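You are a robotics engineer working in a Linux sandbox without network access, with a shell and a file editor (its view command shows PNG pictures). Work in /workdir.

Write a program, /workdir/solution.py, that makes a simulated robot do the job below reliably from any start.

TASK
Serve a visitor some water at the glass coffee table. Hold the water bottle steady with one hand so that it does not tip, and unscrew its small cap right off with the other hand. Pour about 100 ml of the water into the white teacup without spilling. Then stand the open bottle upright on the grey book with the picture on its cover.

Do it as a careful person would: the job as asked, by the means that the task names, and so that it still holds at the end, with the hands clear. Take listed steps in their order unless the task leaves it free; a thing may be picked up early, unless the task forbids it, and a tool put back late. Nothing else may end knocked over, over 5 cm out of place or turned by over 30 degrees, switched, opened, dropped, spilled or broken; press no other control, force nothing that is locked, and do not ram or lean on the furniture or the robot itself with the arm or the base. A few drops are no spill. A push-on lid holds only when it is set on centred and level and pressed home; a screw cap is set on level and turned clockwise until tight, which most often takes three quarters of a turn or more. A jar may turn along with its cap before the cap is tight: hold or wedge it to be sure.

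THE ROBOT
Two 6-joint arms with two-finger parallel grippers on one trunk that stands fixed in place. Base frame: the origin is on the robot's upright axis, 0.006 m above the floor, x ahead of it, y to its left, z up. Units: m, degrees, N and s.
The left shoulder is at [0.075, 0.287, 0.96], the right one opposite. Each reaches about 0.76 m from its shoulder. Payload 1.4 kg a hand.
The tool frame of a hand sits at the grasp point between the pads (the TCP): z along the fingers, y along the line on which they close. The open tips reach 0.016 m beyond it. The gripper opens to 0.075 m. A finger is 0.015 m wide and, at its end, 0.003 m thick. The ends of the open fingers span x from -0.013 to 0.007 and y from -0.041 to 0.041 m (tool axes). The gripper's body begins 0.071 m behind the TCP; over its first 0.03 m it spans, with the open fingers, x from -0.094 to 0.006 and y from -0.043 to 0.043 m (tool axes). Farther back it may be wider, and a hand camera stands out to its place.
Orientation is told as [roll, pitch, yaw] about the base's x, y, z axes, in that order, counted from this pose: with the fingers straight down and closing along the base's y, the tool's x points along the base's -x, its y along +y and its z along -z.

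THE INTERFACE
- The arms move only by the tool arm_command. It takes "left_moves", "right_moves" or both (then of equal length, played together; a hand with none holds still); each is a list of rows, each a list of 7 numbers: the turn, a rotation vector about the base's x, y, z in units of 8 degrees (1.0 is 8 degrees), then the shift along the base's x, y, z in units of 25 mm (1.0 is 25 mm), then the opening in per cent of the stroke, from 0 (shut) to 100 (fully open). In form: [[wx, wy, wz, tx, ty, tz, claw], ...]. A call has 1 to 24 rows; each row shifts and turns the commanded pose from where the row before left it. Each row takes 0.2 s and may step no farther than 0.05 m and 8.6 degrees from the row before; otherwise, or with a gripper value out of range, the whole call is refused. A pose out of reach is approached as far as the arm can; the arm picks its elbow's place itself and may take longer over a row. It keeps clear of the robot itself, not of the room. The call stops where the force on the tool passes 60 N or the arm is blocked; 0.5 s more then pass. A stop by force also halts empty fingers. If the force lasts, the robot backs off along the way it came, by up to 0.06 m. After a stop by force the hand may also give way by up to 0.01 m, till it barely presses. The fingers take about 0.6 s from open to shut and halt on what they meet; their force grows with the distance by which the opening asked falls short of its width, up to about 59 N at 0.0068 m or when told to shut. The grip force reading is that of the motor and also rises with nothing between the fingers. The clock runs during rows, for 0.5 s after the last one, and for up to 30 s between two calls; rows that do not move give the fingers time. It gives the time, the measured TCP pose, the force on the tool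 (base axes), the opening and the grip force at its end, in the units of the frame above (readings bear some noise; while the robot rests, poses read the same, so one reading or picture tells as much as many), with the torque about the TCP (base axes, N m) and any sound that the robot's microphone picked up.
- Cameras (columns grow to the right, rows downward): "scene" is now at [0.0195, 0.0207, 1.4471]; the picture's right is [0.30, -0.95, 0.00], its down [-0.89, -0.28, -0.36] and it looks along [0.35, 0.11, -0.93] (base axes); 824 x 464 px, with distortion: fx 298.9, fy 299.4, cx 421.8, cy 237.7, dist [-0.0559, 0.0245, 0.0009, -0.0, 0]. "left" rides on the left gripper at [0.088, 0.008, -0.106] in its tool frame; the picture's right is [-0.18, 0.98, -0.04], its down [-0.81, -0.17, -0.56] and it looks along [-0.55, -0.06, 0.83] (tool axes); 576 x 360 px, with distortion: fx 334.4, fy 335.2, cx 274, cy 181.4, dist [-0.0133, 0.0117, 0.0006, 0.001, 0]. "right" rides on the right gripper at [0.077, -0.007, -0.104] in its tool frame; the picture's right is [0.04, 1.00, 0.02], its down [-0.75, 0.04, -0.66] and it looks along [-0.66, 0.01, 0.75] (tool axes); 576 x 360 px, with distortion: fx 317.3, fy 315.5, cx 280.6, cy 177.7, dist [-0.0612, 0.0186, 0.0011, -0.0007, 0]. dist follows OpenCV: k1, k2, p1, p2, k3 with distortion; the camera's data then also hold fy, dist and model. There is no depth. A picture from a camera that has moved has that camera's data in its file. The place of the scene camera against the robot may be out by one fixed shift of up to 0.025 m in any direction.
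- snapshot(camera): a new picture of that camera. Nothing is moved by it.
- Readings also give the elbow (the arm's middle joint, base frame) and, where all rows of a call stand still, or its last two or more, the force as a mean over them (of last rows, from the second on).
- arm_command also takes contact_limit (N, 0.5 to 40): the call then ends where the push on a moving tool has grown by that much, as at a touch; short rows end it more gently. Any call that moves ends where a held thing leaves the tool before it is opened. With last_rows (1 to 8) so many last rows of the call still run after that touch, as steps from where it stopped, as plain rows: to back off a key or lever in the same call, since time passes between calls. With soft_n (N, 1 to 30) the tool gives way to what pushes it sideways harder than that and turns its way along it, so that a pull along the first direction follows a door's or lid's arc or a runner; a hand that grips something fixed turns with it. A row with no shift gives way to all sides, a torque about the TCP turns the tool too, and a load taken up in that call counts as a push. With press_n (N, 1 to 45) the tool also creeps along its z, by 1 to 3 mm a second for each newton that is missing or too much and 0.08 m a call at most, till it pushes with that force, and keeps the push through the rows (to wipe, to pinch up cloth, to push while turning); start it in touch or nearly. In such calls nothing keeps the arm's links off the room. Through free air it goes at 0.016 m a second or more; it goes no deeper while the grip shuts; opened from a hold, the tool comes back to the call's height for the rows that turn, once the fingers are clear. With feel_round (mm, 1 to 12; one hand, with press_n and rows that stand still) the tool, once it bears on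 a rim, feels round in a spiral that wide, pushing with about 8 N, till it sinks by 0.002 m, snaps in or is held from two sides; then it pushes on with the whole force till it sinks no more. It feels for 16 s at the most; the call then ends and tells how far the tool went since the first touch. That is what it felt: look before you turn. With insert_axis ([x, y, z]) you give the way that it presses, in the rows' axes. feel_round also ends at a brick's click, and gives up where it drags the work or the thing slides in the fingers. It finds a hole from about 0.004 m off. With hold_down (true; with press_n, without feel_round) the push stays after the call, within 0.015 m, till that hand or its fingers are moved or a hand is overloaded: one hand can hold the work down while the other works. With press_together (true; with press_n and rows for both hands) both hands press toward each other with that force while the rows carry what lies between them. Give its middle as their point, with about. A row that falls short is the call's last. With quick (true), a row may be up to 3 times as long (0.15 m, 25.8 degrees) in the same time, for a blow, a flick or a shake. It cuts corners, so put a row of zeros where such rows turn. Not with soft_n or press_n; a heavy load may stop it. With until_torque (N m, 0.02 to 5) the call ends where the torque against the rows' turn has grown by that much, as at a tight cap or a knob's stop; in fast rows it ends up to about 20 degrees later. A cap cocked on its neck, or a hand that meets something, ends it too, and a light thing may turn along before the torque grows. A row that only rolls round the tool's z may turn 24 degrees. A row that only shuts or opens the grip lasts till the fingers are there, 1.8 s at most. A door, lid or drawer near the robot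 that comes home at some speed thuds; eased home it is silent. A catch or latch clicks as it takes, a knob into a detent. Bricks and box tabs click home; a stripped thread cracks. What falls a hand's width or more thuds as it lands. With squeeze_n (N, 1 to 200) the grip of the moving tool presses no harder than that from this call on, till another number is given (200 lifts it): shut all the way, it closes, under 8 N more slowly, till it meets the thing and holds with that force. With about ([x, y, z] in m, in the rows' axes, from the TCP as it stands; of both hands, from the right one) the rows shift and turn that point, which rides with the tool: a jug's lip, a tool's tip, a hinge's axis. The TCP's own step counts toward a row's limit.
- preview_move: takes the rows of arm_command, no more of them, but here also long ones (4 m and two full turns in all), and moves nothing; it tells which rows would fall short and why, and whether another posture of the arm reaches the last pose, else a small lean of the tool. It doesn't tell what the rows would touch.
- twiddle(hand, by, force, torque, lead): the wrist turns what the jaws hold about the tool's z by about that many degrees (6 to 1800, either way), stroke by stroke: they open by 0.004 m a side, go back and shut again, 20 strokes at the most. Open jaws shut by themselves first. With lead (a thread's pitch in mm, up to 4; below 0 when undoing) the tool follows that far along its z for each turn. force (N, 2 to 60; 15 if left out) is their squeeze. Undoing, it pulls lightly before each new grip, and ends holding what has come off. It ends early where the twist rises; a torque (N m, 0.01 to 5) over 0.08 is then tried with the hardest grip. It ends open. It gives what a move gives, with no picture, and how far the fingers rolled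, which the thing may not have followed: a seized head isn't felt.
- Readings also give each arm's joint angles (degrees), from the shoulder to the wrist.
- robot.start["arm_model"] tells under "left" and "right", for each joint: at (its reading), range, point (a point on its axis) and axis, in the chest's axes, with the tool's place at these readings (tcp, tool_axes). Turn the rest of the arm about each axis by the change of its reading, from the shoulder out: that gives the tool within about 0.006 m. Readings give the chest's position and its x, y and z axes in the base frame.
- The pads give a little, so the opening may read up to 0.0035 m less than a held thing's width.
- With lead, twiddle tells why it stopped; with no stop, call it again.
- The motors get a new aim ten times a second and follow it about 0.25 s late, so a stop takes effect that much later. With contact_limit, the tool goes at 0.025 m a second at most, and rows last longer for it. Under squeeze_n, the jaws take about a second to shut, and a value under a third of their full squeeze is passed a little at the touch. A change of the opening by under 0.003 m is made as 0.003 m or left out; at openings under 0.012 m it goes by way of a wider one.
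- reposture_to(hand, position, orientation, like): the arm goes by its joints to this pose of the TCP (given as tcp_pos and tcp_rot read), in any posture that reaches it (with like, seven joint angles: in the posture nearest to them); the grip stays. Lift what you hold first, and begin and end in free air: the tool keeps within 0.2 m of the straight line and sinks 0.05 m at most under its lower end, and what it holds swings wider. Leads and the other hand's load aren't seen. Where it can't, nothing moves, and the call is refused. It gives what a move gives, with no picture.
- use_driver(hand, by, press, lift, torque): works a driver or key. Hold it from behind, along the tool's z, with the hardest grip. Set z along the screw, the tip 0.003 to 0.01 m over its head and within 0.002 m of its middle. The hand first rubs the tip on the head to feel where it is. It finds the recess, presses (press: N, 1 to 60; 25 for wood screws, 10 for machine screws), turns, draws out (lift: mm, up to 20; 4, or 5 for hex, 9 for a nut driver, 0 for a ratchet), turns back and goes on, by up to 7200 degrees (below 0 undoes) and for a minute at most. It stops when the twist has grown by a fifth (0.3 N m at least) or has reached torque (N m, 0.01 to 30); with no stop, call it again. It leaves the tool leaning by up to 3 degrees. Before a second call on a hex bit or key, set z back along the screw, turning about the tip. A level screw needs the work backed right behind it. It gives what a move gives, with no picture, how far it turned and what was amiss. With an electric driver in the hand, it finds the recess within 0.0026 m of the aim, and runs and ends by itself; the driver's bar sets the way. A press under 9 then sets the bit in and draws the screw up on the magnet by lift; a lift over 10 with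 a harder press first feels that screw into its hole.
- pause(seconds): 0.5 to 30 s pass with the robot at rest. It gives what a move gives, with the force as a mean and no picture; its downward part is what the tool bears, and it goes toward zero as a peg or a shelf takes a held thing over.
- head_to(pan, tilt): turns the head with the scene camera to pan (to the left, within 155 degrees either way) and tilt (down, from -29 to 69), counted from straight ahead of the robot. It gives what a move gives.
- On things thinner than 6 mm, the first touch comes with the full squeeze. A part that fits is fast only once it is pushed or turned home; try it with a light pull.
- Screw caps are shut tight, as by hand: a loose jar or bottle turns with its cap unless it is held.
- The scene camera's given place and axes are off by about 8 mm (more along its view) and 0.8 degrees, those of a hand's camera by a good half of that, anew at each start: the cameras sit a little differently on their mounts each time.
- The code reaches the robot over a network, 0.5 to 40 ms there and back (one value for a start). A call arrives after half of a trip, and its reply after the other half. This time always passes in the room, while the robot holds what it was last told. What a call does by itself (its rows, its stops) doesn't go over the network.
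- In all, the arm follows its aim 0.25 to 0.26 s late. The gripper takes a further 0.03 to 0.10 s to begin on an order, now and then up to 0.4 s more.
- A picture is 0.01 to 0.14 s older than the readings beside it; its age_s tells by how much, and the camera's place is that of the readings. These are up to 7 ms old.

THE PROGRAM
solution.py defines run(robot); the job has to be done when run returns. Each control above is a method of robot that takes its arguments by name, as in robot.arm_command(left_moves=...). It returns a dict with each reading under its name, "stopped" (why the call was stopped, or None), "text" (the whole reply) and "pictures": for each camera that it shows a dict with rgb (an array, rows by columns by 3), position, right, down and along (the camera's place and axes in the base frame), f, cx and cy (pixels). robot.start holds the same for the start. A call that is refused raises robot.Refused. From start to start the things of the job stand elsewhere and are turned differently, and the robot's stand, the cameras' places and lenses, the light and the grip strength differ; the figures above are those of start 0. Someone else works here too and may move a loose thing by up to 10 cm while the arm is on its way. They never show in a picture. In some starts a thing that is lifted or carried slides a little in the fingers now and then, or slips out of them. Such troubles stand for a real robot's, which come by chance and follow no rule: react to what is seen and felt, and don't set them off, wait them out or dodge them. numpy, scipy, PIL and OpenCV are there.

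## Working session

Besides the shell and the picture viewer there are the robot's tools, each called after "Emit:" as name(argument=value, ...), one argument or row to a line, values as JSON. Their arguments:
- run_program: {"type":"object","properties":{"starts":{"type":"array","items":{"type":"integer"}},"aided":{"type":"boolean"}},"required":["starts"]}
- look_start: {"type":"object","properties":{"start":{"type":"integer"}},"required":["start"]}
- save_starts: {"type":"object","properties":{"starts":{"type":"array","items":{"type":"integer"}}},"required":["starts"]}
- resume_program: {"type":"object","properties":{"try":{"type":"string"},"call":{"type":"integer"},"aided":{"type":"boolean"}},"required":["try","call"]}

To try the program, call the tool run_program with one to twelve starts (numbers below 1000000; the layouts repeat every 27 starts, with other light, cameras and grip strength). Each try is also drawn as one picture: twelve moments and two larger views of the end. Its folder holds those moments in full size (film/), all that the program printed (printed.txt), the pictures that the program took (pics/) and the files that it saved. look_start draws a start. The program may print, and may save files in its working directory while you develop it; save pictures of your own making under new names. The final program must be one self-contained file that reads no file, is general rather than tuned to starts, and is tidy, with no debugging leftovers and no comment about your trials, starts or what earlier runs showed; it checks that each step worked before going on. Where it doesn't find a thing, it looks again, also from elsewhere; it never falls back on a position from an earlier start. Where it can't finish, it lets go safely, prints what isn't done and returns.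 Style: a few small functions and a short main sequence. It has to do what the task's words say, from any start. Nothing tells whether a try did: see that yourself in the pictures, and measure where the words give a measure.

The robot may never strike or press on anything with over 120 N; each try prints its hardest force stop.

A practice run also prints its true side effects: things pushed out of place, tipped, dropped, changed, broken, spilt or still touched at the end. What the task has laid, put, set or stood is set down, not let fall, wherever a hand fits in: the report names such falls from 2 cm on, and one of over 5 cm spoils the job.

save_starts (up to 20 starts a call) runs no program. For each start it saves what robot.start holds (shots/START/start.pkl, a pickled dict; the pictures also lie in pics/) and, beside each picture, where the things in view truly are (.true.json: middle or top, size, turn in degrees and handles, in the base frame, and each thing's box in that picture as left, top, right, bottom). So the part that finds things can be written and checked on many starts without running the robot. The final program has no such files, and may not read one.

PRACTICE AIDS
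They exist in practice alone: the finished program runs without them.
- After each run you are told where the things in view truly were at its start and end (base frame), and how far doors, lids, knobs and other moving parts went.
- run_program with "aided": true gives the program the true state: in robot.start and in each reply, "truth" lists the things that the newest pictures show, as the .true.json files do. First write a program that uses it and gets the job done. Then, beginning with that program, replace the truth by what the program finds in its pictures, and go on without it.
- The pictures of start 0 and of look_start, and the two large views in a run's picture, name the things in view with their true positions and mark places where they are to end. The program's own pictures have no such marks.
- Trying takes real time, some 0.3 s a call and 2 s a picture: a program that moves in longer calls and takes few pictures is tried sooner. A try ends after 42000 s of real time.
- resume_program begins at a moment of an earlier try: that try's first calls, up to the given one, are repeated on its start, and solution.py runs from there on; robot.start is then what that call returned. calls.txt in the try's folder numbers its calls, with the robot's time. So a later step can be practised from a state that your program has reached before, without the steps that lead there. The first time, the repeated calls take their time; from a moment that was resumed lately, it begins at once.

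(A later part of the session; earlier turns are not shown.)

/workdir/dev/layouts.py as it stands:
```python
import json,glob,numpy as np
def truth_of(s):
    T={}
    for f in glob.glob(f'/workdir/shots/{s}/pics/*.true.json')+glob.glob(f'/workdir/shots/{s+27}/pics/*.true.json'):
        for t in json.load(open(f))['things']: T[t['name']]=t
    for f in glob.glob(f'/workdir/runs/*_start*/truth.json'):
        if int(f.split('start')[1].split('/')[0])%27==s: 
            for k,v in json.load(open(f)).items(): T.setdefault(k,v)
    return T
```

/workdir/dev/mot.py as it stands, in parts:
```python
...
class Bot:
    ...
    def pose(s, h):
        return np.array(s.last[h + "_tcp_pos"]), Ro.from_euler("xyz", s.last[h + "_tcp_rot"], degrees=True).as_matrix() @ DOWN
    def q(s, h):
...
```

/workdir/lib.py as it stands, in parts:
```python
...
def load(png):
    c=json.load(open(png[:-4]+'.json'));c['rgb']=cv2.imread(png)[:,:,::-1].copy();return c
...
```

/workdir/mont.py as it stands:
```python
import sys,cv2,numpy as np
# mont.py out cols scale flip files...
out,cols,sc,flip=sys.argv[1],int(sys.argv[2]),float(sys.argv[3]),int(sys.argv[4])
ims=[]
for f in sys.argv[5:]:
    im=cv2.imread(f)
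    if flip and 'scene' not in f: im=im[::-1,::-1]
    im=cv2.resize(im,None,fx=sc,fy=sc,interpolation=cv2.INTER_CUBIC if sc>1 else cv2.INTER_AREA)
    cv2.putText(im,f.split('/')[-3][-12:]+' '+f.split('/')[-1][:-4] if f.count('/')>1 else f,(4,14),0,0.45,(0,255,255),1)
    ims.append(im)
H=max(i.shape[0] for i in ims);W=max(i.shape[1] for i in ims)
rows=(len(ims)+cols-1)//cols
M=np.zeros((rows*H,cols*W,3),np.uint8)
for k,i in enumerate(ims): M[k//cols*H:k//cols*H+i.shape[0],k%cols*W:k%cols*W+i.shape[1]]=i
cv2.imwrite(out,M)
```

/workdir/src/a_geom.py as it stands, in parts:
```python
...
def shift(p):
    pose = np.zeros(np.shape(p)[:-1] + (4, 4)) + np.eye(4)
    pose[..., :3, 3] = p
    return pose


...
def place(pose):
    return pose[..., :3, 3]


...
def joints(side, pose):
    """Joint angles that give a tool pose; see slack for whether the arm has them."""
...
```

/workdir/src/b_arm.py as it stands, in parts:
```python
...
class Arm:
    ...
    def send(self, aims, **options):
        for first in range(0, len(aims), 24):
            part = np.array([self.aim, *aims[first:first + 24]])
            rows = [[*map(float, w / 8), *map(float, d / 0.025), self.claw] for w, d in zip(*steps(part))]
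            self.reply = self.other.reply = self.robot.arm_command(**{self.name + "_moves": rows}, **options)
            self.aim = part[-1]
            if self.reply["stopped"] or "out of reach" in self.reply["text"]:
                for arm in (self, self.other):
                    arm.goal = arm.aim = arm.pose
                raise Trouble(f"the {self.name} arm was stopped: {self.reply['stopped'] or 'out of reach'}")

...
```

Emit:
run_program(
  starts=[19,12],
  aided=true,
)

```text
start 19: the program crashed; ended at 89 s after 31 calls; force stops 0; side effects: none; picture: runs/016_start19/film.png
truly, at the start (base frame, m): water bottle middle [0.417, -0.033, 0.517], turned 119.0 degrees; teacup middle [0.472, 0.219, 0.442], turned 67.0 degrees; grey design book middle [0.535, -0.252, 0.466], turned 134.0 degrees; lid middle [0.417, -0.033, 0.621], turned 119.0 degrees; grey design book cover middle [0.534, -0.254, 0.477], turned to -0.0 degrees (shut 0.0, open 175.0); black photo book cover middle [0.53, -0.247, 0.452], turned to -0.0 degrees (shut 0.0, open 175.0); black photo book middle [0.529, -0.248, 0.432], turned -58.0 degrees; glass coffee table middle [0.488, -0.103, 0.209], turned -83.0 degrees
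truly, at the end (base frame, m): water bottle middle [0.417, -0.033, 0.517], turned 119.0 degrees; teacup middle [0.472, 0.219, 0.442], turned 67.0 degrees; grey design book middle [0.535, -0.252, 0.466], turned 134.0 degrees
truly, parts that move: grey design book cover turns from 0 (shut) to 175 (open) degrees: -0 at the start, -0 to -0 on the way, -0 at the end; black photo book cover turns from 0 (shut) to 175 (open) degrees: -0 at the start, -0 to -0 on the way, -0 at the end
solution.py:251: RuntimeWarning: invalid value encountered in divide
  return np.nan_to_num(bend / np.hypot(abs(bend), 0.015) * proud / np.hypot(proud, 0.08) * (xx + yy < 0))
Traceback (most recent call last):
  File "solution.py", line 817, in run
    try: _run(_Proxy(robot))
         ~~~~^^^^^^^^^^^^^^^
  File "solution.py", line 787, in run
    step()
    ~~~~^^
  File "solution.py", line 687, in grasp
    arm = max(self.arms, key=merit)
  File "solution.py", line 685, in merit
    return (min(self.plan_pour(arm)[1], self.plan_uncapping(arm)[1] + 0.3, 0.8)
                ~~~~~~~~~~~~~~^^^^^
  File "solution.py", line 517, in plan_pour
    return best(score, ALL_ROUND, (-60, 60), ALL_ROUND, (35, 62), (0.24, 0.55), (-120, 120))
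  File "solution.py", line 413, in best
    scores = score(*np.vstack(tries).T[..., None]).reshape(len(tries), -1)
             ~~~~~^^^^^^^^^^^^^^^^^^^^^^^^^^^^^^^^
  File "solution.py", line 508, in score
    eye = viewing(self.cup + [0, 0, CUP_HEIGHT], *view)
                  ~~~~~~~~~^~~~~~~~~~~~~~~~~~~~
TypeError: unsupported operand type(s) for +: 'NoneType' and 'list'

start 12: the program ran to its end; ended at 39 s after 18 calls; force stops 0; side effects: none; picture: runs/016_start12/film.png
truly, at the start (base frame, m): water bottle middle [0.551, 0.058, 0.522], turned -132.0 degrees; teacup middle [0.531, 0.326, 0.447], turned -125.0 degrees; grey design book middle [0.565, -0.228, 0.467], turned -145.0 degrees; lid middle [0.551, 0.058, 0.626], turned -132.0 degrees; grey design book cover middle [0.566, -0.229, 0.477], turned to -0.0 degrees (shut 0.0, open 175.0)
truly, at the end (base frame, m): water bottle middle [0.555, 0.056, 0.522], turned -127.0 degrees; grey design book middle [0.565, -0.228, 0.467], turned -145.0 degrees; lid middle [0.555, 0.056, 0.626], turned -127.0 degrees; glass coffee table middle [0.572, -0.014, 0.214], turned -94.0 degrees; black photo book cover middle [0.572, -0.21, 0.453], turned to -0.0 degrees (shut 0.0, open 175.0); black photo book middle [0.573, -0.211, 0.435], turned 44.0 degrees; grey design book cover middle [0.566, -0.229, 0.477], turned to -0.0 degrees (shut 0.0, open 175.0)
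truly, parts that move: grey design book cover turns from 0 (shut) to 175 (open) degrees: -0 at the start, -0 to -0 on the way, -0 at the end; black photo book cover turns from 0 (shut) to 175 (open) degrees: -0 at the start, -0 to -0 on the way, -0 at the end
solution.py:251: RuntimeWarning: invalid value encountered in divide
  return np.nan_to_num(bend / np.hypot(abs(bend), 0.015) * proud / np.hypot(proud, 0.08) * (xx + yy < 0))
Not done: grasp the bottle has moved
```

```bash
cd /workdir; tail -n 60 runs/016*/notes.txt
```

```text
==> runs/016_start12/notes.txt <==
6 book 0.8786 [ 0.5857 -0.2417  0.475 ]
6 cup 0.6756 [0.5612 0.3328 0.472 ]
9 book 0.8788 [ 0.5857 -0.2417  0.475 ]
9 cup 0.6842 [0.5612 0.3303 0.472 ]
13 label [0.5739 0.031  0.4249] [-0.0018 -0.0173  0.0149]
18 label [0.5575 0.0409 0.4393] [-0.0164  0.0099  0.0144]

==> runs/016_start19/notes.txt <==
7 book 0.8172 [ 0.5286 -0.2594  0.475 ]
7 cup 0.4607 [0.4671 0.2091 0.472 ]
7 view [0.3524 0.2008 0.41  ] [ 9.8517 90.      0.45   57.5855] 1.0613
10 book 0.4108 [0.4506 0.0646 0.475 ]
10 cup 0.4106 [ 0.4421 -0.0684  0.472 ]
12 view [ 0.3955 -0.1264  0.41  ] [-19.3923  90.       0.45    61.3172] 1.0613
15 book 0.5921 [ 0.5346 -0.2474  0.475 ]
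15 cup 0.2648 [ 0.4421 -0.4284  0.472 ]
17 view [ 0.4385 -0.4536  0.41  ] [-112.1138   90.        0.45      8.6817] 1.0613
19 book 0.2652 [ 0.4026 -0.5534  0.475 ]
19 cup 0.315 [ 0.5421 -0.5059  0.472 ]
20 view [0.5507 0.2269 0.41  ] [  7.0856  90.       0.45   -87.7054] 1.0613
22 book 0.2858 [0.3786 0.3166 0.475 ]
22 cup 0.293 [0.4796 0.2116 0.472 ]
23 view [ 0.5937 -0.1003  0.41  ] [ 30.8194  84.3717   0.4493 -98.6359] 1.0577
26 book 0.4788 [0.4626 0.0766 0.475 ]
26 cup 0.4255 [ 0.4096 -0.0009  0.472 ]
28 view [ 0.6368 -0.4275  0.41  ] [-12.49    81.5966   0.4497 107.3888] 1.0554
30 book 0.2923 [ 0.6546 -0.4334  0.475 ]
30 cup 0.2796 [ 0.7346 -0.4784  0.472 ]
```

```bash
cd /workdir; ls runs/016_start12/pics/*.png runs/016_start19/pics/*.png | tr '\n' ' '; python mont.py v/a.png 3 1 1 $(ls runs/016_start12/pics/01*left.png) $(ls runs/016_start19/pics/0[12]*left.png) runs/016_start19/pics/007_scene.png; cat > dev/show.py <<'E'
exec(open('/workdir/lib.py').read())
L=pickle.load(open(sys.argv[1]+'/log.pkl','rb')); a,b=(int(sys.argv[2]),int(sys.argv[3])) if len(sys.argv)>2 else (1,len(L))
for i in range(a,min(b,len(L))+1):
    e=L[i-1]; T={t['name']:t for t in e['reply'].get('truth',[])}; o=f"{i} {'/'.join(e['stack'][:3][::-1])} t{e['reply'].get('clock','')}"
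    if 'arm' in e and e['call']=='arm_command':
        n=e['arm']; sd=1 if n=='left' else -1; r=e['reply']; p=shift(r[n+'_tcp_pos']); p[:3,:3]=Rotation.from_euler('xyz',r[n+'_tcp_rot'],degrees=True).as_matrix()*[-1,1,-1]
        o+=f" {n[0]} err{(place(p-e['goal'])*1000).round(0).astype(int)} dq{(joints(sd,p)-joints(sd,e['goal'])).round(1)} gap{r[n+'_finger_gap']}"
    if 'water bottle' in T: t=T['water bottle']; o+=f" B{t['centre']} t{t['tilt']} y{t['yaw']:.0f}"
    if 'lid' in T and 'unscrew' in e['stack']: o+=f" L{T['lid']['centre'][2]} y{T['lid']['yaw']:.0f}"
    print(o.replace('  ',' '))
E
python dev/show.py runs/016_start12 8 20
```

```text
runs/016_start12/pics/000_left.png runs/016_start12/pics/000_right.png runs/016_start12/pics/000_scene.png runs/016_start12/pics/001_left.png runs/016_start12/pics/002_right.png runs/016_start12/pics/007_scene.png runs/016_start12/pics/011_scene.png runs/016_start12/pics/012_left.png runs/016_start12/pics/015_left.png runs/016_start12/pics/021_left.png runs/016_start19/pics/000_left.png runs/016_start19/pics/000_right.png runs/016_start19/pics/000_scene.png runs/016_start19/pics/001_left.png runs/016_start19/pics/002_right.png runs/016_start19/pics/009_scene.png runs/016_start19/pics/013_left.png runs/016_start19/pics/020_right.png runs/016_start19/pics/025_right.png runs/016_start19/pics/030_left.png runs/016_start19/pics/036_right.png runs/016_start19/pics/042_right.png 8 travel/follow/send t30.5 l err[5 0 6] dq[-0.2 -0.6 -0. -0.4 0.2 0.3] gap0.075 B[0.551, 0.058, 0.522] t0 y-132
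9 grasp/take/scene t B[0.551, 0.058, 0.522] t0 y-132
10 grasp/take/look t B[0.551, 0.058, 0.522] t0 y-132
11 line/follow/send t33.9 l err[ 1 -1 3] dq[ 0.2 -0.8 0.4 0.5 0.3 -0.5] gap0.075 B[0.551, 0.058, 0.522] t0 y-132
12 take/settle/send t34.6 l err[ 0 -1 0] dq[ 0.1 0.2 -0. -0.3 0.1 -0. ] gap0.075 B[0.551, 0.058, 0.522] t0 y-132
13 grasp/take/look t B[0.551, 0.058, 0.522] t0 y-132
14 line/follow/send t36.6 l err[2 2 3] dq[-0.3 -0.7 0.3 0.6 -0.3 -0.2] gap0.075 B[0.555, 0.056, 0.522] t0 y-127
15 take/settle/send t37.5 l err[-1 0 -1] dq[ 0.1 0.4 -0.1 -0.5 0.  0. ] gap0.075 B[0.555, 0.056, 0.522] t0 y-127
16 take/settle/send t38.2 l err[-1 0 -1] dq[ 0.  0.4 -0. -0.5 -0.1 0. ] gap0.075 B[0.555, 0.056, 0.522] t0 y-127
17 take/settle/send t38.9 l err[-2 1 -3] dq[-0.1 0.3 -0.  0.2 -0.1 0. ] gap0.075 B[0.555, 0.056, 0.522] t0 y-127
18 grasp/take/look t B[0.555, 0.056, 0.522] t0 y-127[ WARN:0@0.041] global loadsave.cpp:275 findDecoder imread_('runs/016_start19/pics/007_scene.png'): can't open/read file: check file path/integrity
Traceback (most recent call last):
  File "/workdir/mont.py", line 8, in <module>
    im=cv2.resize(im,None,fx=sc,fy=sc,interpolation=cv2.INTER_CUBIC if sc>1 else cv2.INTER_AREA)
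cv2.error: OpenCV(4.12.0) /io/opencv/modules/imgproc/src/resize.cpp:4208: error: (-215:Assertion failed) !ssize.empty() in function 'resize'
```

View /workdir/v/a.png

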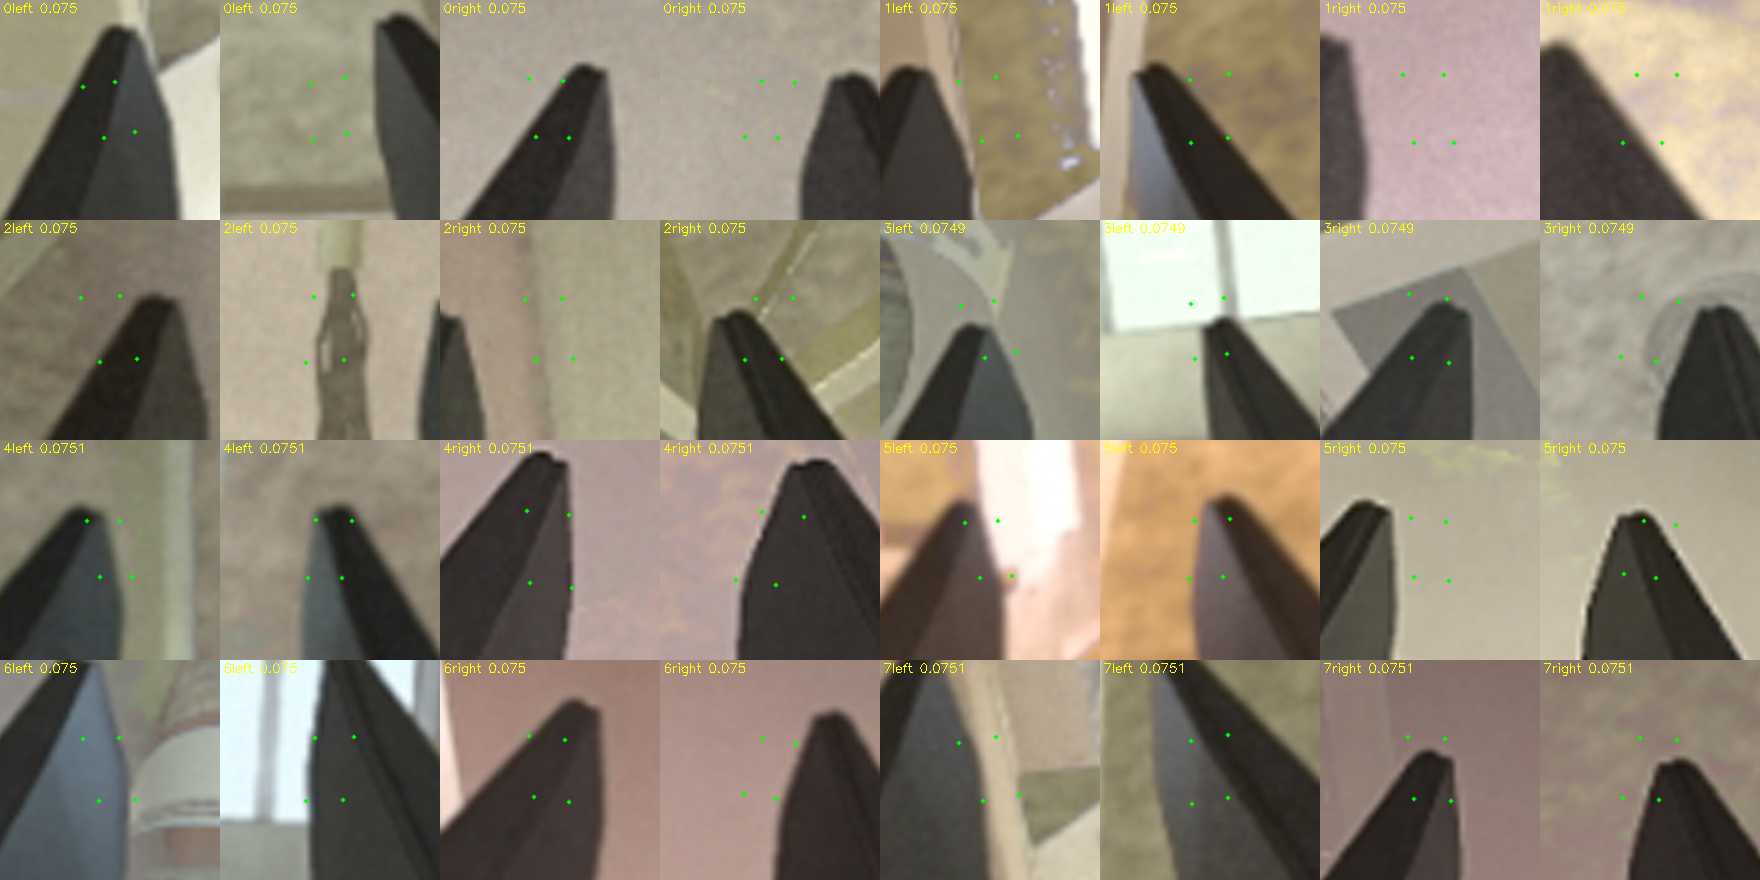

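```bash
cd /workdir; python mont.py v/a.png 3 1 1 runs/016_start12/pics/0{12,15,21}_left.png runs/016_start19/pics/0{13,30}_left.png runs/016_start19/pics/009_scene.png; sed -n 1,24p runs/016_start12/calls.txt | cut -c1-100
```

```text
1 0.0 s snapshot
2 0.1 s snapshot
3 4.8 s arm_command
4 10.2 s arm_command
5 11.4 s head_to
6 11.4 s snapshot
7 29.2 s arm_command
8 30.5 s arm_command
9 30.5 s snapshot
10 31.5 s snapshot
11 33.9 s arm_command
12 34.6 s arm_command
13 34.6 s snapshot
14 36.6 s arm_command
15 37.5 s arm_command
16 38.2 s arm_command
17 38.9 s arm_command
18 38.9 s snapshot
```

View /workdir/v/a.png

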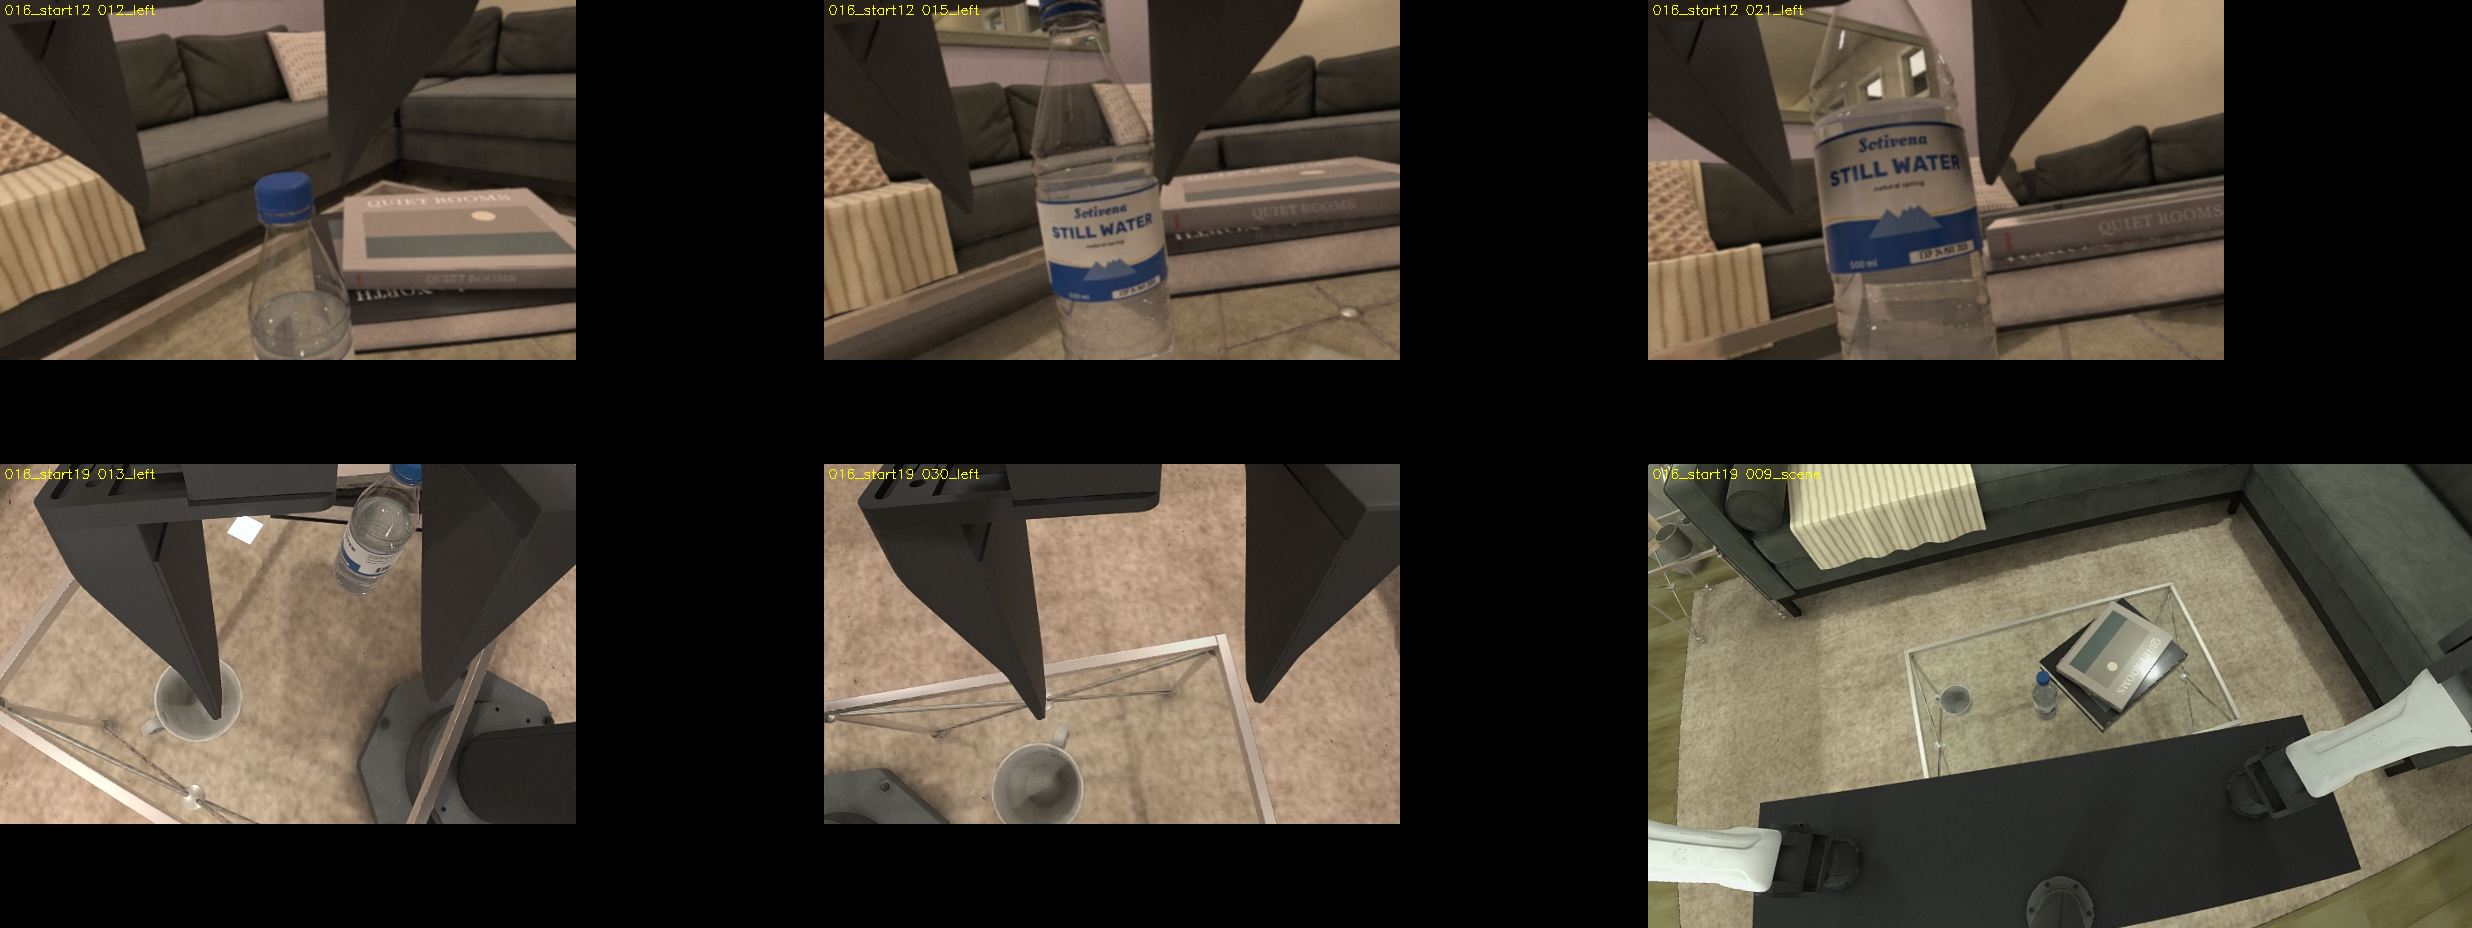

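```bash
cd /workdir && cat src/a_geom.py src/b_arm.py
```

```text
import cv2
import numpy as np
from scipy import ndimage, optimize
from scipy.spatial.transform import Rotation

X, Y, Z = 0, 1, 2

# Sizes of the things (m). The table's height is a first guess that the hand cameras correct.
TABLE_HALF, TABLE_HEIGHT = np.array([0.458, 0.261]), 0.41
BOOK_HALF, BOOKS_HEIGHT = np.array([0.133, 0.103]), 0.065
BOTTLE_HEIGHT, CAP_MIDDLE = 0.213, 0.2095
CUP_RADIUS, CUP_HEIGHT = 0.042, 0.062

# ---------------------------------------------------------------- poses and arm geometry
# A pose is a 4 x 4 matrix in the base frame. These functions also take whole arrays of them.

JOINT_LOW = np.array([-148, -88, 14, -88, 2, -118])
JOINT_HIGH = np.array([173, 118, 142, 88, 178, 118])
STIFFNESS = np.array([80, 80, 80, 10, 10, 10])  # N m / rad

# Balls that cover an arm: link (forearm, wrist, tool), place on that link, radius.
BALLS = np.array(
    [[0, 0, 0, 0, 0.06], [0, 0.07, 0, 0.06, 0.05], [0, 0.13, 0, 0.06, 0.04],
     [0, 0.19, 0, 0.06, 0.04], [0, 0.245, 0, 0.06, 0.045], [1, 0.07, 0, 0.06, 0.04],
     [2, -0.044, 0, -0.17, 0.04], [2, -0.044, 0, -0.125, 0.04],
     [2, 0.085, 0, -0.108, 0.03], [2, 0.04, 0, -0.095, 0.02]]
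    + [[2, x, s * y, z, r] for x, y, z, r in [(-0.02, 0.025, -0.08, 0.03), (-0.07, 0.025, -0.08, 0.025),
                                              (-0.015, 0.04, -0.03, 0.018), (0, 0.038, 0.005, 0.008)]
       for s in (1, -1)])


def vec(x, y, z):
    return np.stack(np.broadcast_arrays(x, y, z), -1).astype(float)


def shift(p):
    pose = np.zeros(np.shape(p)[:-1] + (4, 4)) + np.eye(4)
    pose[..., :3, 3] = p
    return pose


def turn(axis, degrees):
    pose = np.zeros(np.shape(degrees) + (4, 4)) + np.eye(4)
    i, j, a = (axis + 1) % 3, (axis + 2) % 3, np.radians(degrees)
    pose[..., i, i] = pose[..., j, j] = np.cos(a)
    pose[..., j, i], pose[..., i, j] = np.sin(a), -np.sin(a)
    return pose


def up(height):
    return shift(vec(0, 0, height))


def place(pose):
    return pose[..., :3, 3]


def pointing(yaw, pitch):
    """Hand with its fingers toward yaw and pitched down, jaws level and camera underneath."""
    return turn(Z, yaw) @ turn(Y, np.add(pitch, 90))


def links(side, q):
    """Forearm, wrist and tool poses at joint angles q; side is 1 for the left arm, -1 for the right."""
    q = np.moveaxis(np.asarray(q, float), -1, 0)
    forearm = (shift([0.06, 0.3 * side, 0.96]) @ turn(Z, -side * q[0]) @ shift([0.02, 0, 0])
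               @ turn(Y, q[1]) @ up(0.264) @ turn(Y, q[2] - 90))
    wrist = forearm @ shift([0.245, 0, 0.06]) @ turn(Y, q[3])
    tool = (wrist @ shift([0.074, 0, 0]) @ turn(Z, side * (q[4] - 90)) @ turn(X, -side * q[5])
            @ turn(Y, 90) @ shift([0.044, 0, 0.1663]))
    return forearm, wrist, tool


def joints(side, pose):
    """Joint angles that give a tool pose; see slack for whether the arm has them."""
    x, y, z = (pose[..., :3, k] for k in range(3))
    w = place(pose) - 0.044 * x - 0.1663 * z - [0.06, 0.3 * side, 0.96]
    swing = np.arctan2(w[..., Y], w[..., X])
    across = [v[..., Y] * np.cos(swing) - v[..., X] * np.sin(swing) for v in (x, y, z)]
    pitch = np.arctan2(z[..., X] * np.cos(swing) + z[..., Y] * np.sin(swing), -z[..., Z])
    out = np.hypot(w[..., X], w[..., Y]) - 0.02 - 0.074 * np.sin(pitch)
    high = w[..., Z] + 0.074 * np.cos(pitch)
    upper, fore = 0.264, np.hypot(0.245, 0.06)
    stretch = (out ** 2 + high ** 2 - upper ** 2 - fore ** 2) / (2 * upper * fore)
    bend = np.arccos(np.clip(stretch, -1, 1)) - np.maximum(stretch - 1, 0)
    shoulder = np.arctan2(out, high) - np.arctan2(fore * np.sin(bend), upper + fore * np.cos(bend))
    elbow = bend + np.arctan2(0.06, 0.245)
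    return np.degrees(np.stack([-side * swing, shoulder, elbow, np.pi - pitch - shoulder - elbow,
                                np.pi / 2 + side * np.arcsin(np.clip(across[Z], -1, 1)),
                                -side * np.arctan2(across[X], across[Y])], -1))


def slack(q):
    """Degrees that are left to the nearest joint limit; below zero where the pose is out of reach."""
    return np.minimum((q - JOINT_LOW) * [1, 1, 0.5, 0.7, 0.5, 1], (JOINT_HIGH - q) * [1, 2, 1, 1, 0.5, 1]).min(-1)


def balls(side, q):
    """Centres of the balls that cover the arm."""
    frames = np.stack(links(side, q), -3)[..., BALLS[:, 0].astype(int), :, :]
    return place(frames) + np.einsum("...ij,...j", frames[..., :3, :3], BALLS[:, 1:4])


def length(v):
    return np.linalg.norm(v, axis=-1)


def between(start, end, count=40):
    """Poses along the straight way from start to end."""
    t = np.linspace(0, 1, count)[:, None]
    poses = shift(place(start) + t * (place(end) - place(start)))
    twist = Rotation.from_matrix(end[:3, :3] @ start[:3, :3].T).as_rotvec()
    poses[:, :3, :3] = Rotation.from_rotvec(t * twist).as_matrix() @ start[:3, :3]
    return poses


def steps(poses):
    """Turns (rotation vectors in degrees) and shifts from each pose to the next."""
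    turns = poses[1:, :3, :3] @ poses[:-1, :3, :3].swapaxes(1, 2)
    return Rotation.from_matrix(turns).as_rotvec(degrees=True), np.diff(place(poses), axis=0)


# ---------------------------------------------------------------- moving an arm

class Trouble(Exception):
    """A step did not work."""


class Arm:
    def __init__(self, robot, name, side):
        self.robot, self.name, self.side = robot, name, side
        self.reply, self.other = robot.start, None
        self.goal = self.pose  # where the hand is meant to be
        self.aim = self.pose  # what the motors were last told, with the allowance for sag
        self.claw, self.load = 100, 0.0
        self.eye = find_eye_error(robot.snapshot(camera=name)["pictures"][name], self.pose)

    def reading(self, key):
        return self.reply[f"{self.name}_{key}"]

    @property
    def pose(self):
        pose = shift(self.reading("tcp_pos"))
        pose[:3, :3] = Rotation.from_euler("xyz", self.reading("tcp_rot"), degrees=True).as_matrix() * [-1, 1, -1]
        return pose

    def sag(self, q):
        """Degrees by which each joint gives under one newton at the TCP."""
        heights = place(links(self.side, q[..., None, :] + 0.01 * np.eye(7, 6))[2])[..., Z]
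        return np.degrees((heights[..., :6] - heights[..., 6:]) / np.radians(0.01) / STIFFNESS)

    def send(self, aims, **options):
        for first in range(0, len(aims), 24):
            part = np.array([self.aim, *aims[first:first + 24]])
            rows = [[*map(float, w / 8), *map(float, d / 0.025), self.claw] for w, d in zip(*steps(part))]
            self.reply = self.other.reply = self.robot.arm_command(**{self.name + "_moves": rows}, **options)
            self.aim = part[-1]
            if self.reply["stopped"] or "out of reach" in self.reply["text"]:
                for arm in (self, self.other):
                    arm.goal = arm.aim = arm.pose
                raise Trouble(f"the {self.name} arm was stopped: {self.reply['stopped'] or 'out of reach'}")

    def follow(self, poses, speed=0.1, load=None):
        """Go along closely spaced poses, easing in and out, while the load borne changes to the one given."""
        q = joints(self.side, poses)
        if slack(q).min() < min(0, slack(q[0]) - 1):
            raise Trouble(f"the {self.name} arm cannot reach that far")
        loads = np.linspace(self.load, self.load if load is None else load, len(q))
        told = q + self.sag(q) * loads[:, None]
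        told += (joints(self.side, self.aim) - told[0]) * np.exp(-(length(q - q[0])[:, None] / 25) ** 2)
        turns, shifts = steps(links(self.side, told)[2])
        gone = np.r_[0, np.cumsum(np.maximum(length(shifts), length(turns) * 0.005) + 1e-9)]
        row = np.arange(np.ceil(gone[-1] / (0.2 * speed)) + 2) + 1
        marks = np.cumsum(np.minimum(np.minimum(row, row[::-1]), 3))
        told = np.stack([np.interp(marks / marks[-1] * gone[-1], gone, angle) for angle in told.T], -1)
        self.goal, self.load = poses[-1], loads[-1]
        self.send(links(self.side, told)[2])

    def line(self, pose, speed=0.08, load=None):
        self.follow(between(self.goal, pose), speed, load)

    def settle(self):
        """Take out what friction and sag have left between the hand and its goal."""
        for _ in range(3):
            error = joints(self.side, self.goal) - joints(self.side, self.pose)
            if length(place(self.goal - self.pose)) < 0.0015 and abs(error).max() < 1:
                break
            self.send([links(self.side, joints(self.side, self.aim) + error.clip(-2, 2))[2]])

    def fingers(self, claw, squeeze=45):
        """Open or shut the fingers; gives the gap at which they end."""
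        self.claw = claw
        self.send([self.aim] * 4, squeeze_n=squeeze)
        return self.reading("finger_gap")

    def look(self):
        picture = self.robot.snapshot(camera=self.name)["pictures"][self.name]
        if self.reading("finger_gap") > 0.0745:
            self.eye = max(self.eye, find_eye_error(picture, self.pose), key=lambda found: found[1])
        return View(picture, shift(self.pose[:3, :3] @ self.eye[0]))
```

```bash
cd /workdir && cat src/c_see.py
```

```text
# ---------------------------------------------------------------- finding things in pictures

class View:
    """A picture together with its camera, which is first moved by the pose given."""

    def __init__(self, picture, moved=np.eye(4)):
        self.rgb = picture["rgb"].astype(np.float32)
        self.light = np.log(self.rgb.mean(-1) + 8)
        u, _, vt = np.linalg.svd(np.array([picture[axis] for axis in ("right", "down", "along")], float).T)
        self.axes, self.position = moved[:3, :3] @ u @ vt, place(moved @ shift(picture["position"]))
        self.lens = np.array([[picture["f"], 0, picture["cx"]],
                              [0, picture.get("fy", picture["f"]), picture["cy"]], [0, 0, 1]], float)
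        self.distortion = np.array(picture.get("dist", [0] * 5), float)

    def pixels(self, points):
        v = (points - self.position) @ self.axes
        x, y = (np.clip(v[..., k] / v[..., Z].clip(1e-3), -2, 2) for k in (X, Y))
        k1, k2, p1, p2, k3 = self.distortion
        r = x * x + y * y
        scale = 1 + r * (k1 + r * (k2 + r * k3)) + 2 * p1 * y + 2 * p2 * x
        return np.stack([x * scale + p2 * r, y * scale + p1 * r], -1) * self.lens.diagonal()[:2] + self.lens[:2, 2]

    def rays(self, pixels):
        flat = cv2.undistortPoints(np.array(pixels, float).reshape(-1, 1, 2), self.lens, self.distortion)[:, 0]
        rays = (vec(*flat.T, 1) @ self.axes.T).reshape(np.shape(pixels)[:-1] + (3,))
        return rays / length(rays)[..., None]

    def at_height(self, pixels, z):
        rays = self.rays(pixels)
        return self.position + rays * (z - self.position[Z]) / rays[..., Z:]

    def sample(self, image, points, outside=np.nan):
        """Values of an image at the points where it shows these places."""
        pixels = np.moveaxis(self.pixels(points), -1, 0)
        return ndimage.map_coordinates(image, pixels[::-1], order=1, cval=outside)


def edges(image):
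    """Direction of the steps in an image, as complex numbers no larger than 1."""
    x, y = (np.nan_to_num(ndimage.gaussian_filter(image, 1.2, order)) for order in [(1, 0), (0, 1)])
    return (x + 1j * y) / np.sqrt(x ** 2 + y ** 2 + 0.04 ** 2)


def ridges(image):
    """Doubled direction of the thin bright lines in an image, as complex numbers no larger than 1."""
    xx, xy, yy = (np.nan_to_num(ndimage.gaussian_filter(image, 1.2, order)) for order in [(2, 0), (1, 1), (0, 2)])
    bend = yy - xx - 2j * xy
    proud = image - ndimage.grey_opening(np.nan_to_num(image), 7)
    return np.nan_to_num(bend / np.hypot(abs(bend), 0.015) * proud / np.hypot(proud, 0.08) * (xx + yy < 0))


def match(view, image, feature, drawing, middle, reach, cell, size, yaws=(0,), scales=(1,), allowed=None):
    """Lay a drawing of a level thing over the picture, within reach of middle; gives its best pose and the fit."""
    steps_out = np.arange(-reach - size, reach + size, cell)
    points = middle + vec(steps_out[:, None], steps_out, 0)
    seen = feature(view.sample(image, points))
    open_to = (length(points - middle) <= reach) & (True if allowed is None else allowed(points))
    near = np.arange(-round(size / cell), round(size / cell) + 1) * cell
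    found = []
    for yaw in yaws:
        for scale in scales:
            local = vec(near[:, None], near, 0) @ turn(Z, yaw)[:3, :3] / scale
            drawn = feature(drawing(local[..., X], local[..., Y]).astype(np.float32))
            fit = sum(cv2.filter2D(np.float32(part(seen)), -1, np.float32(part(drawn)), borderType=cv2.BORDER_CONSTANT)
                      for part in (np.real, np.imag)) * open_to / (abs(drawn) ** 2).sum()
            found.append((shift(points.reshape(-1, 3)[fit.argmax()]) @ turn(Z, yaw), scale, fit.max()))
    return max(found, key=lambda one: one[2])


def inside(u, v, half):
    return np.minimum(half[0] - abs(u), half[1] - abs(v))


def over(pose, half, points):
    """How far inside a level rectangle the points lie."""
    return inside(*np.moveaxis((points - place(pose)) @ pose[:3, :2], -1, 0), half)


def find_table(view, bottle):
    """The table shows as the bright frame round its glass."""
    return match(view, view.light, ridges, lambda u, v: 0.4 * np.exp(-((inside(u, v, TABLE_HALF) - 0.01) / 0.011) ** 2),
                 bottle, 0.5, 0.006, 0.58, np.arange(0, 180, 1.5), (0.98, 1.02))


def find_book(view, table):
    """The grey book shows as a light cover with a dark teal band, lying on a black book."""
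    def cover(u, v):
        return ((inside(u, v, BOOK_HALF) / 0.005 + 0.5).clip(0, 1)
                - (inside(u, v + 0.062, (0.104, 0.0235)) / 0.005 + 0.5).clip(0, 1)) * 0.5
    return match(view, np.log(view.rgb[..., 0] + 8), edges, cover, place(table @ up(BOOKS_HEIGHT)), 0.45, 0.006, 0.2,
                 range(0, 360, 6), (0.93, 1, 1.07), lambda points: over(table, TABLE_HALF, points) > 0)


def find_ring(view, middle, reach, allowed=None):
    """The cup shows as the bright ring of its rim."""
    return match(view, view.light, ridges, lambda u, v: 0.4 * np.exp(-((np.hypot(u, v) - CUP_RADIUS) / 0.004) ** 2),
                 middle, reach, 0.0025, 0.06, scales=(0.9, 0.95, 1, 1.05, 1.1), allowed=allowed)


def find_eye_error(picture, hand):
    """How far a hand's camera sits from its given place (tool axes), judged by where it sees the open fingertips."""
    def tip(side):
        def wedge(u, v):
            return (np.max([u, side * v + 0.65 * u - 0.0017, 0.28 * u - side * v - 0.0017], 0) / 0.0005 + 0.5).clip(0, 1)
        return match(view, view.light, edges, wedge, vec(0, side * 0.04, 0), 0.02, 0.0003, 0.01)

    frame = shift([0.003, 0, 0.016]) @ turn(Y, -33)
    view = View(picture, np.linalg.inv(hand @ frame))
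    (one, _, fit), (two, _, other_fit) = tip(1), tip(-1)
    position = (view.position - place(one + two) / 2) * 0.0802 / length(place(one - two))
    return frame[:3, :3] @ (position - view.position), min(fit, other_fit)


def blueness(view):
    red, green, blue = np.moveaxis(view.rgb * (view.rgb.mean() / view.rgb.mean((0, 1))) ** 0.5, -1, 0)
    return (blue - red) / (blue + red + 12)


def ring(radius, z, count=72):
    angle = np.linspace(0, 2 * np.pi, count, endpoint=False)
    return vec(radius * np.cos(angle), radius * np.sin(angle), z)


def fit_outline(view, mask, shape, guess, lowest=-1):
    """Place at which the points of shape span the same outline as the mask.

    Only directions in the picture that point up by at least lowest (from -1 to 1) are compared."""
    ways = ring(1, 0, 36)[:, :2]
    upward = np.diff(view.pixels(guess + shape.mean(0) + vec(0, 0, [0, 0.01])), axis=0)[0]
    ways = ways[ways @ upward >= lowest * length(upward)].T
    seen = (np.argwhere(mask)[:, ::-1] @ ways).max(0) + 0.3
    fit = optimize.least_squares(lambda at: (view.pixels(at + shape) @ ways).max(0) - seen, guess,
                                 loss="soft_l1", x_scale=0.001)
    return fit.x


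def top_blob(view, guess, reach):
    """The blue of the cap, or of the ring that it leaves on the neck, within reach of the place guessed."""
    blue = blueness(view)
    labels, count = ndimage.label(ndimage.gaussian_filter(blue, 0.8) > 0.2)
    blobs = []
    for label in np.argsort(-ndimage.sum(blue ** 2, labels, range(1, count + 1)))[:8] + 1:
        ray = view.rays(ndimage.center_of_mass(labels == label)[::-1])
        if length(np.cross(guess - view.position, ray)) < reach:
            blobs.append((labels == label, ray))
    if not blobs:
        raise Trouble("the top of the bottle is not in sight")
    return blobs[0]


def find_cap(view, guess, reach=0.05):
    """Middle of the cap, seen from nearby."""
    shape = np.r_[ring(0.015, 0.0065), ring(0.016, 0.005), ring(0.016, -0.0065)]
    return fit_outline(view, top_blob(view, guess, reach)[0], shape, guess, -0.1)


def find_label(view, guess):
    """Middle of the bottle's foot, from the blue stripes round its label, seen from the side."""
    mask = ndimage.gaussian_filter(blueness(view), 0.7) > 0.15
    rays = view.rays(np.c_[np.r_[columns, 0], np.r_[rows, 0]])[:-1]
    toward = (guess - view.position) * [1, 1, 0]
    hits = view.position + rays * (length(toward) - 0.02) / length(rays[:, :2])[:, None] - guess
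    mask[rows, columns] = (abs(hits[:, Z] - 0.085) < 0.07) & (length(hits[:, :2]) < 0.08)
    if mask.sum() < 150:
        raise Trouble("the bottle is not where it was")
    shape = np.r_[ring(0.0305, 0.056), ring(0.0305, 0.113)]
    return fit_outline(view, mask, shape[shape @ toward < -0.029 ** 2], guess)
```

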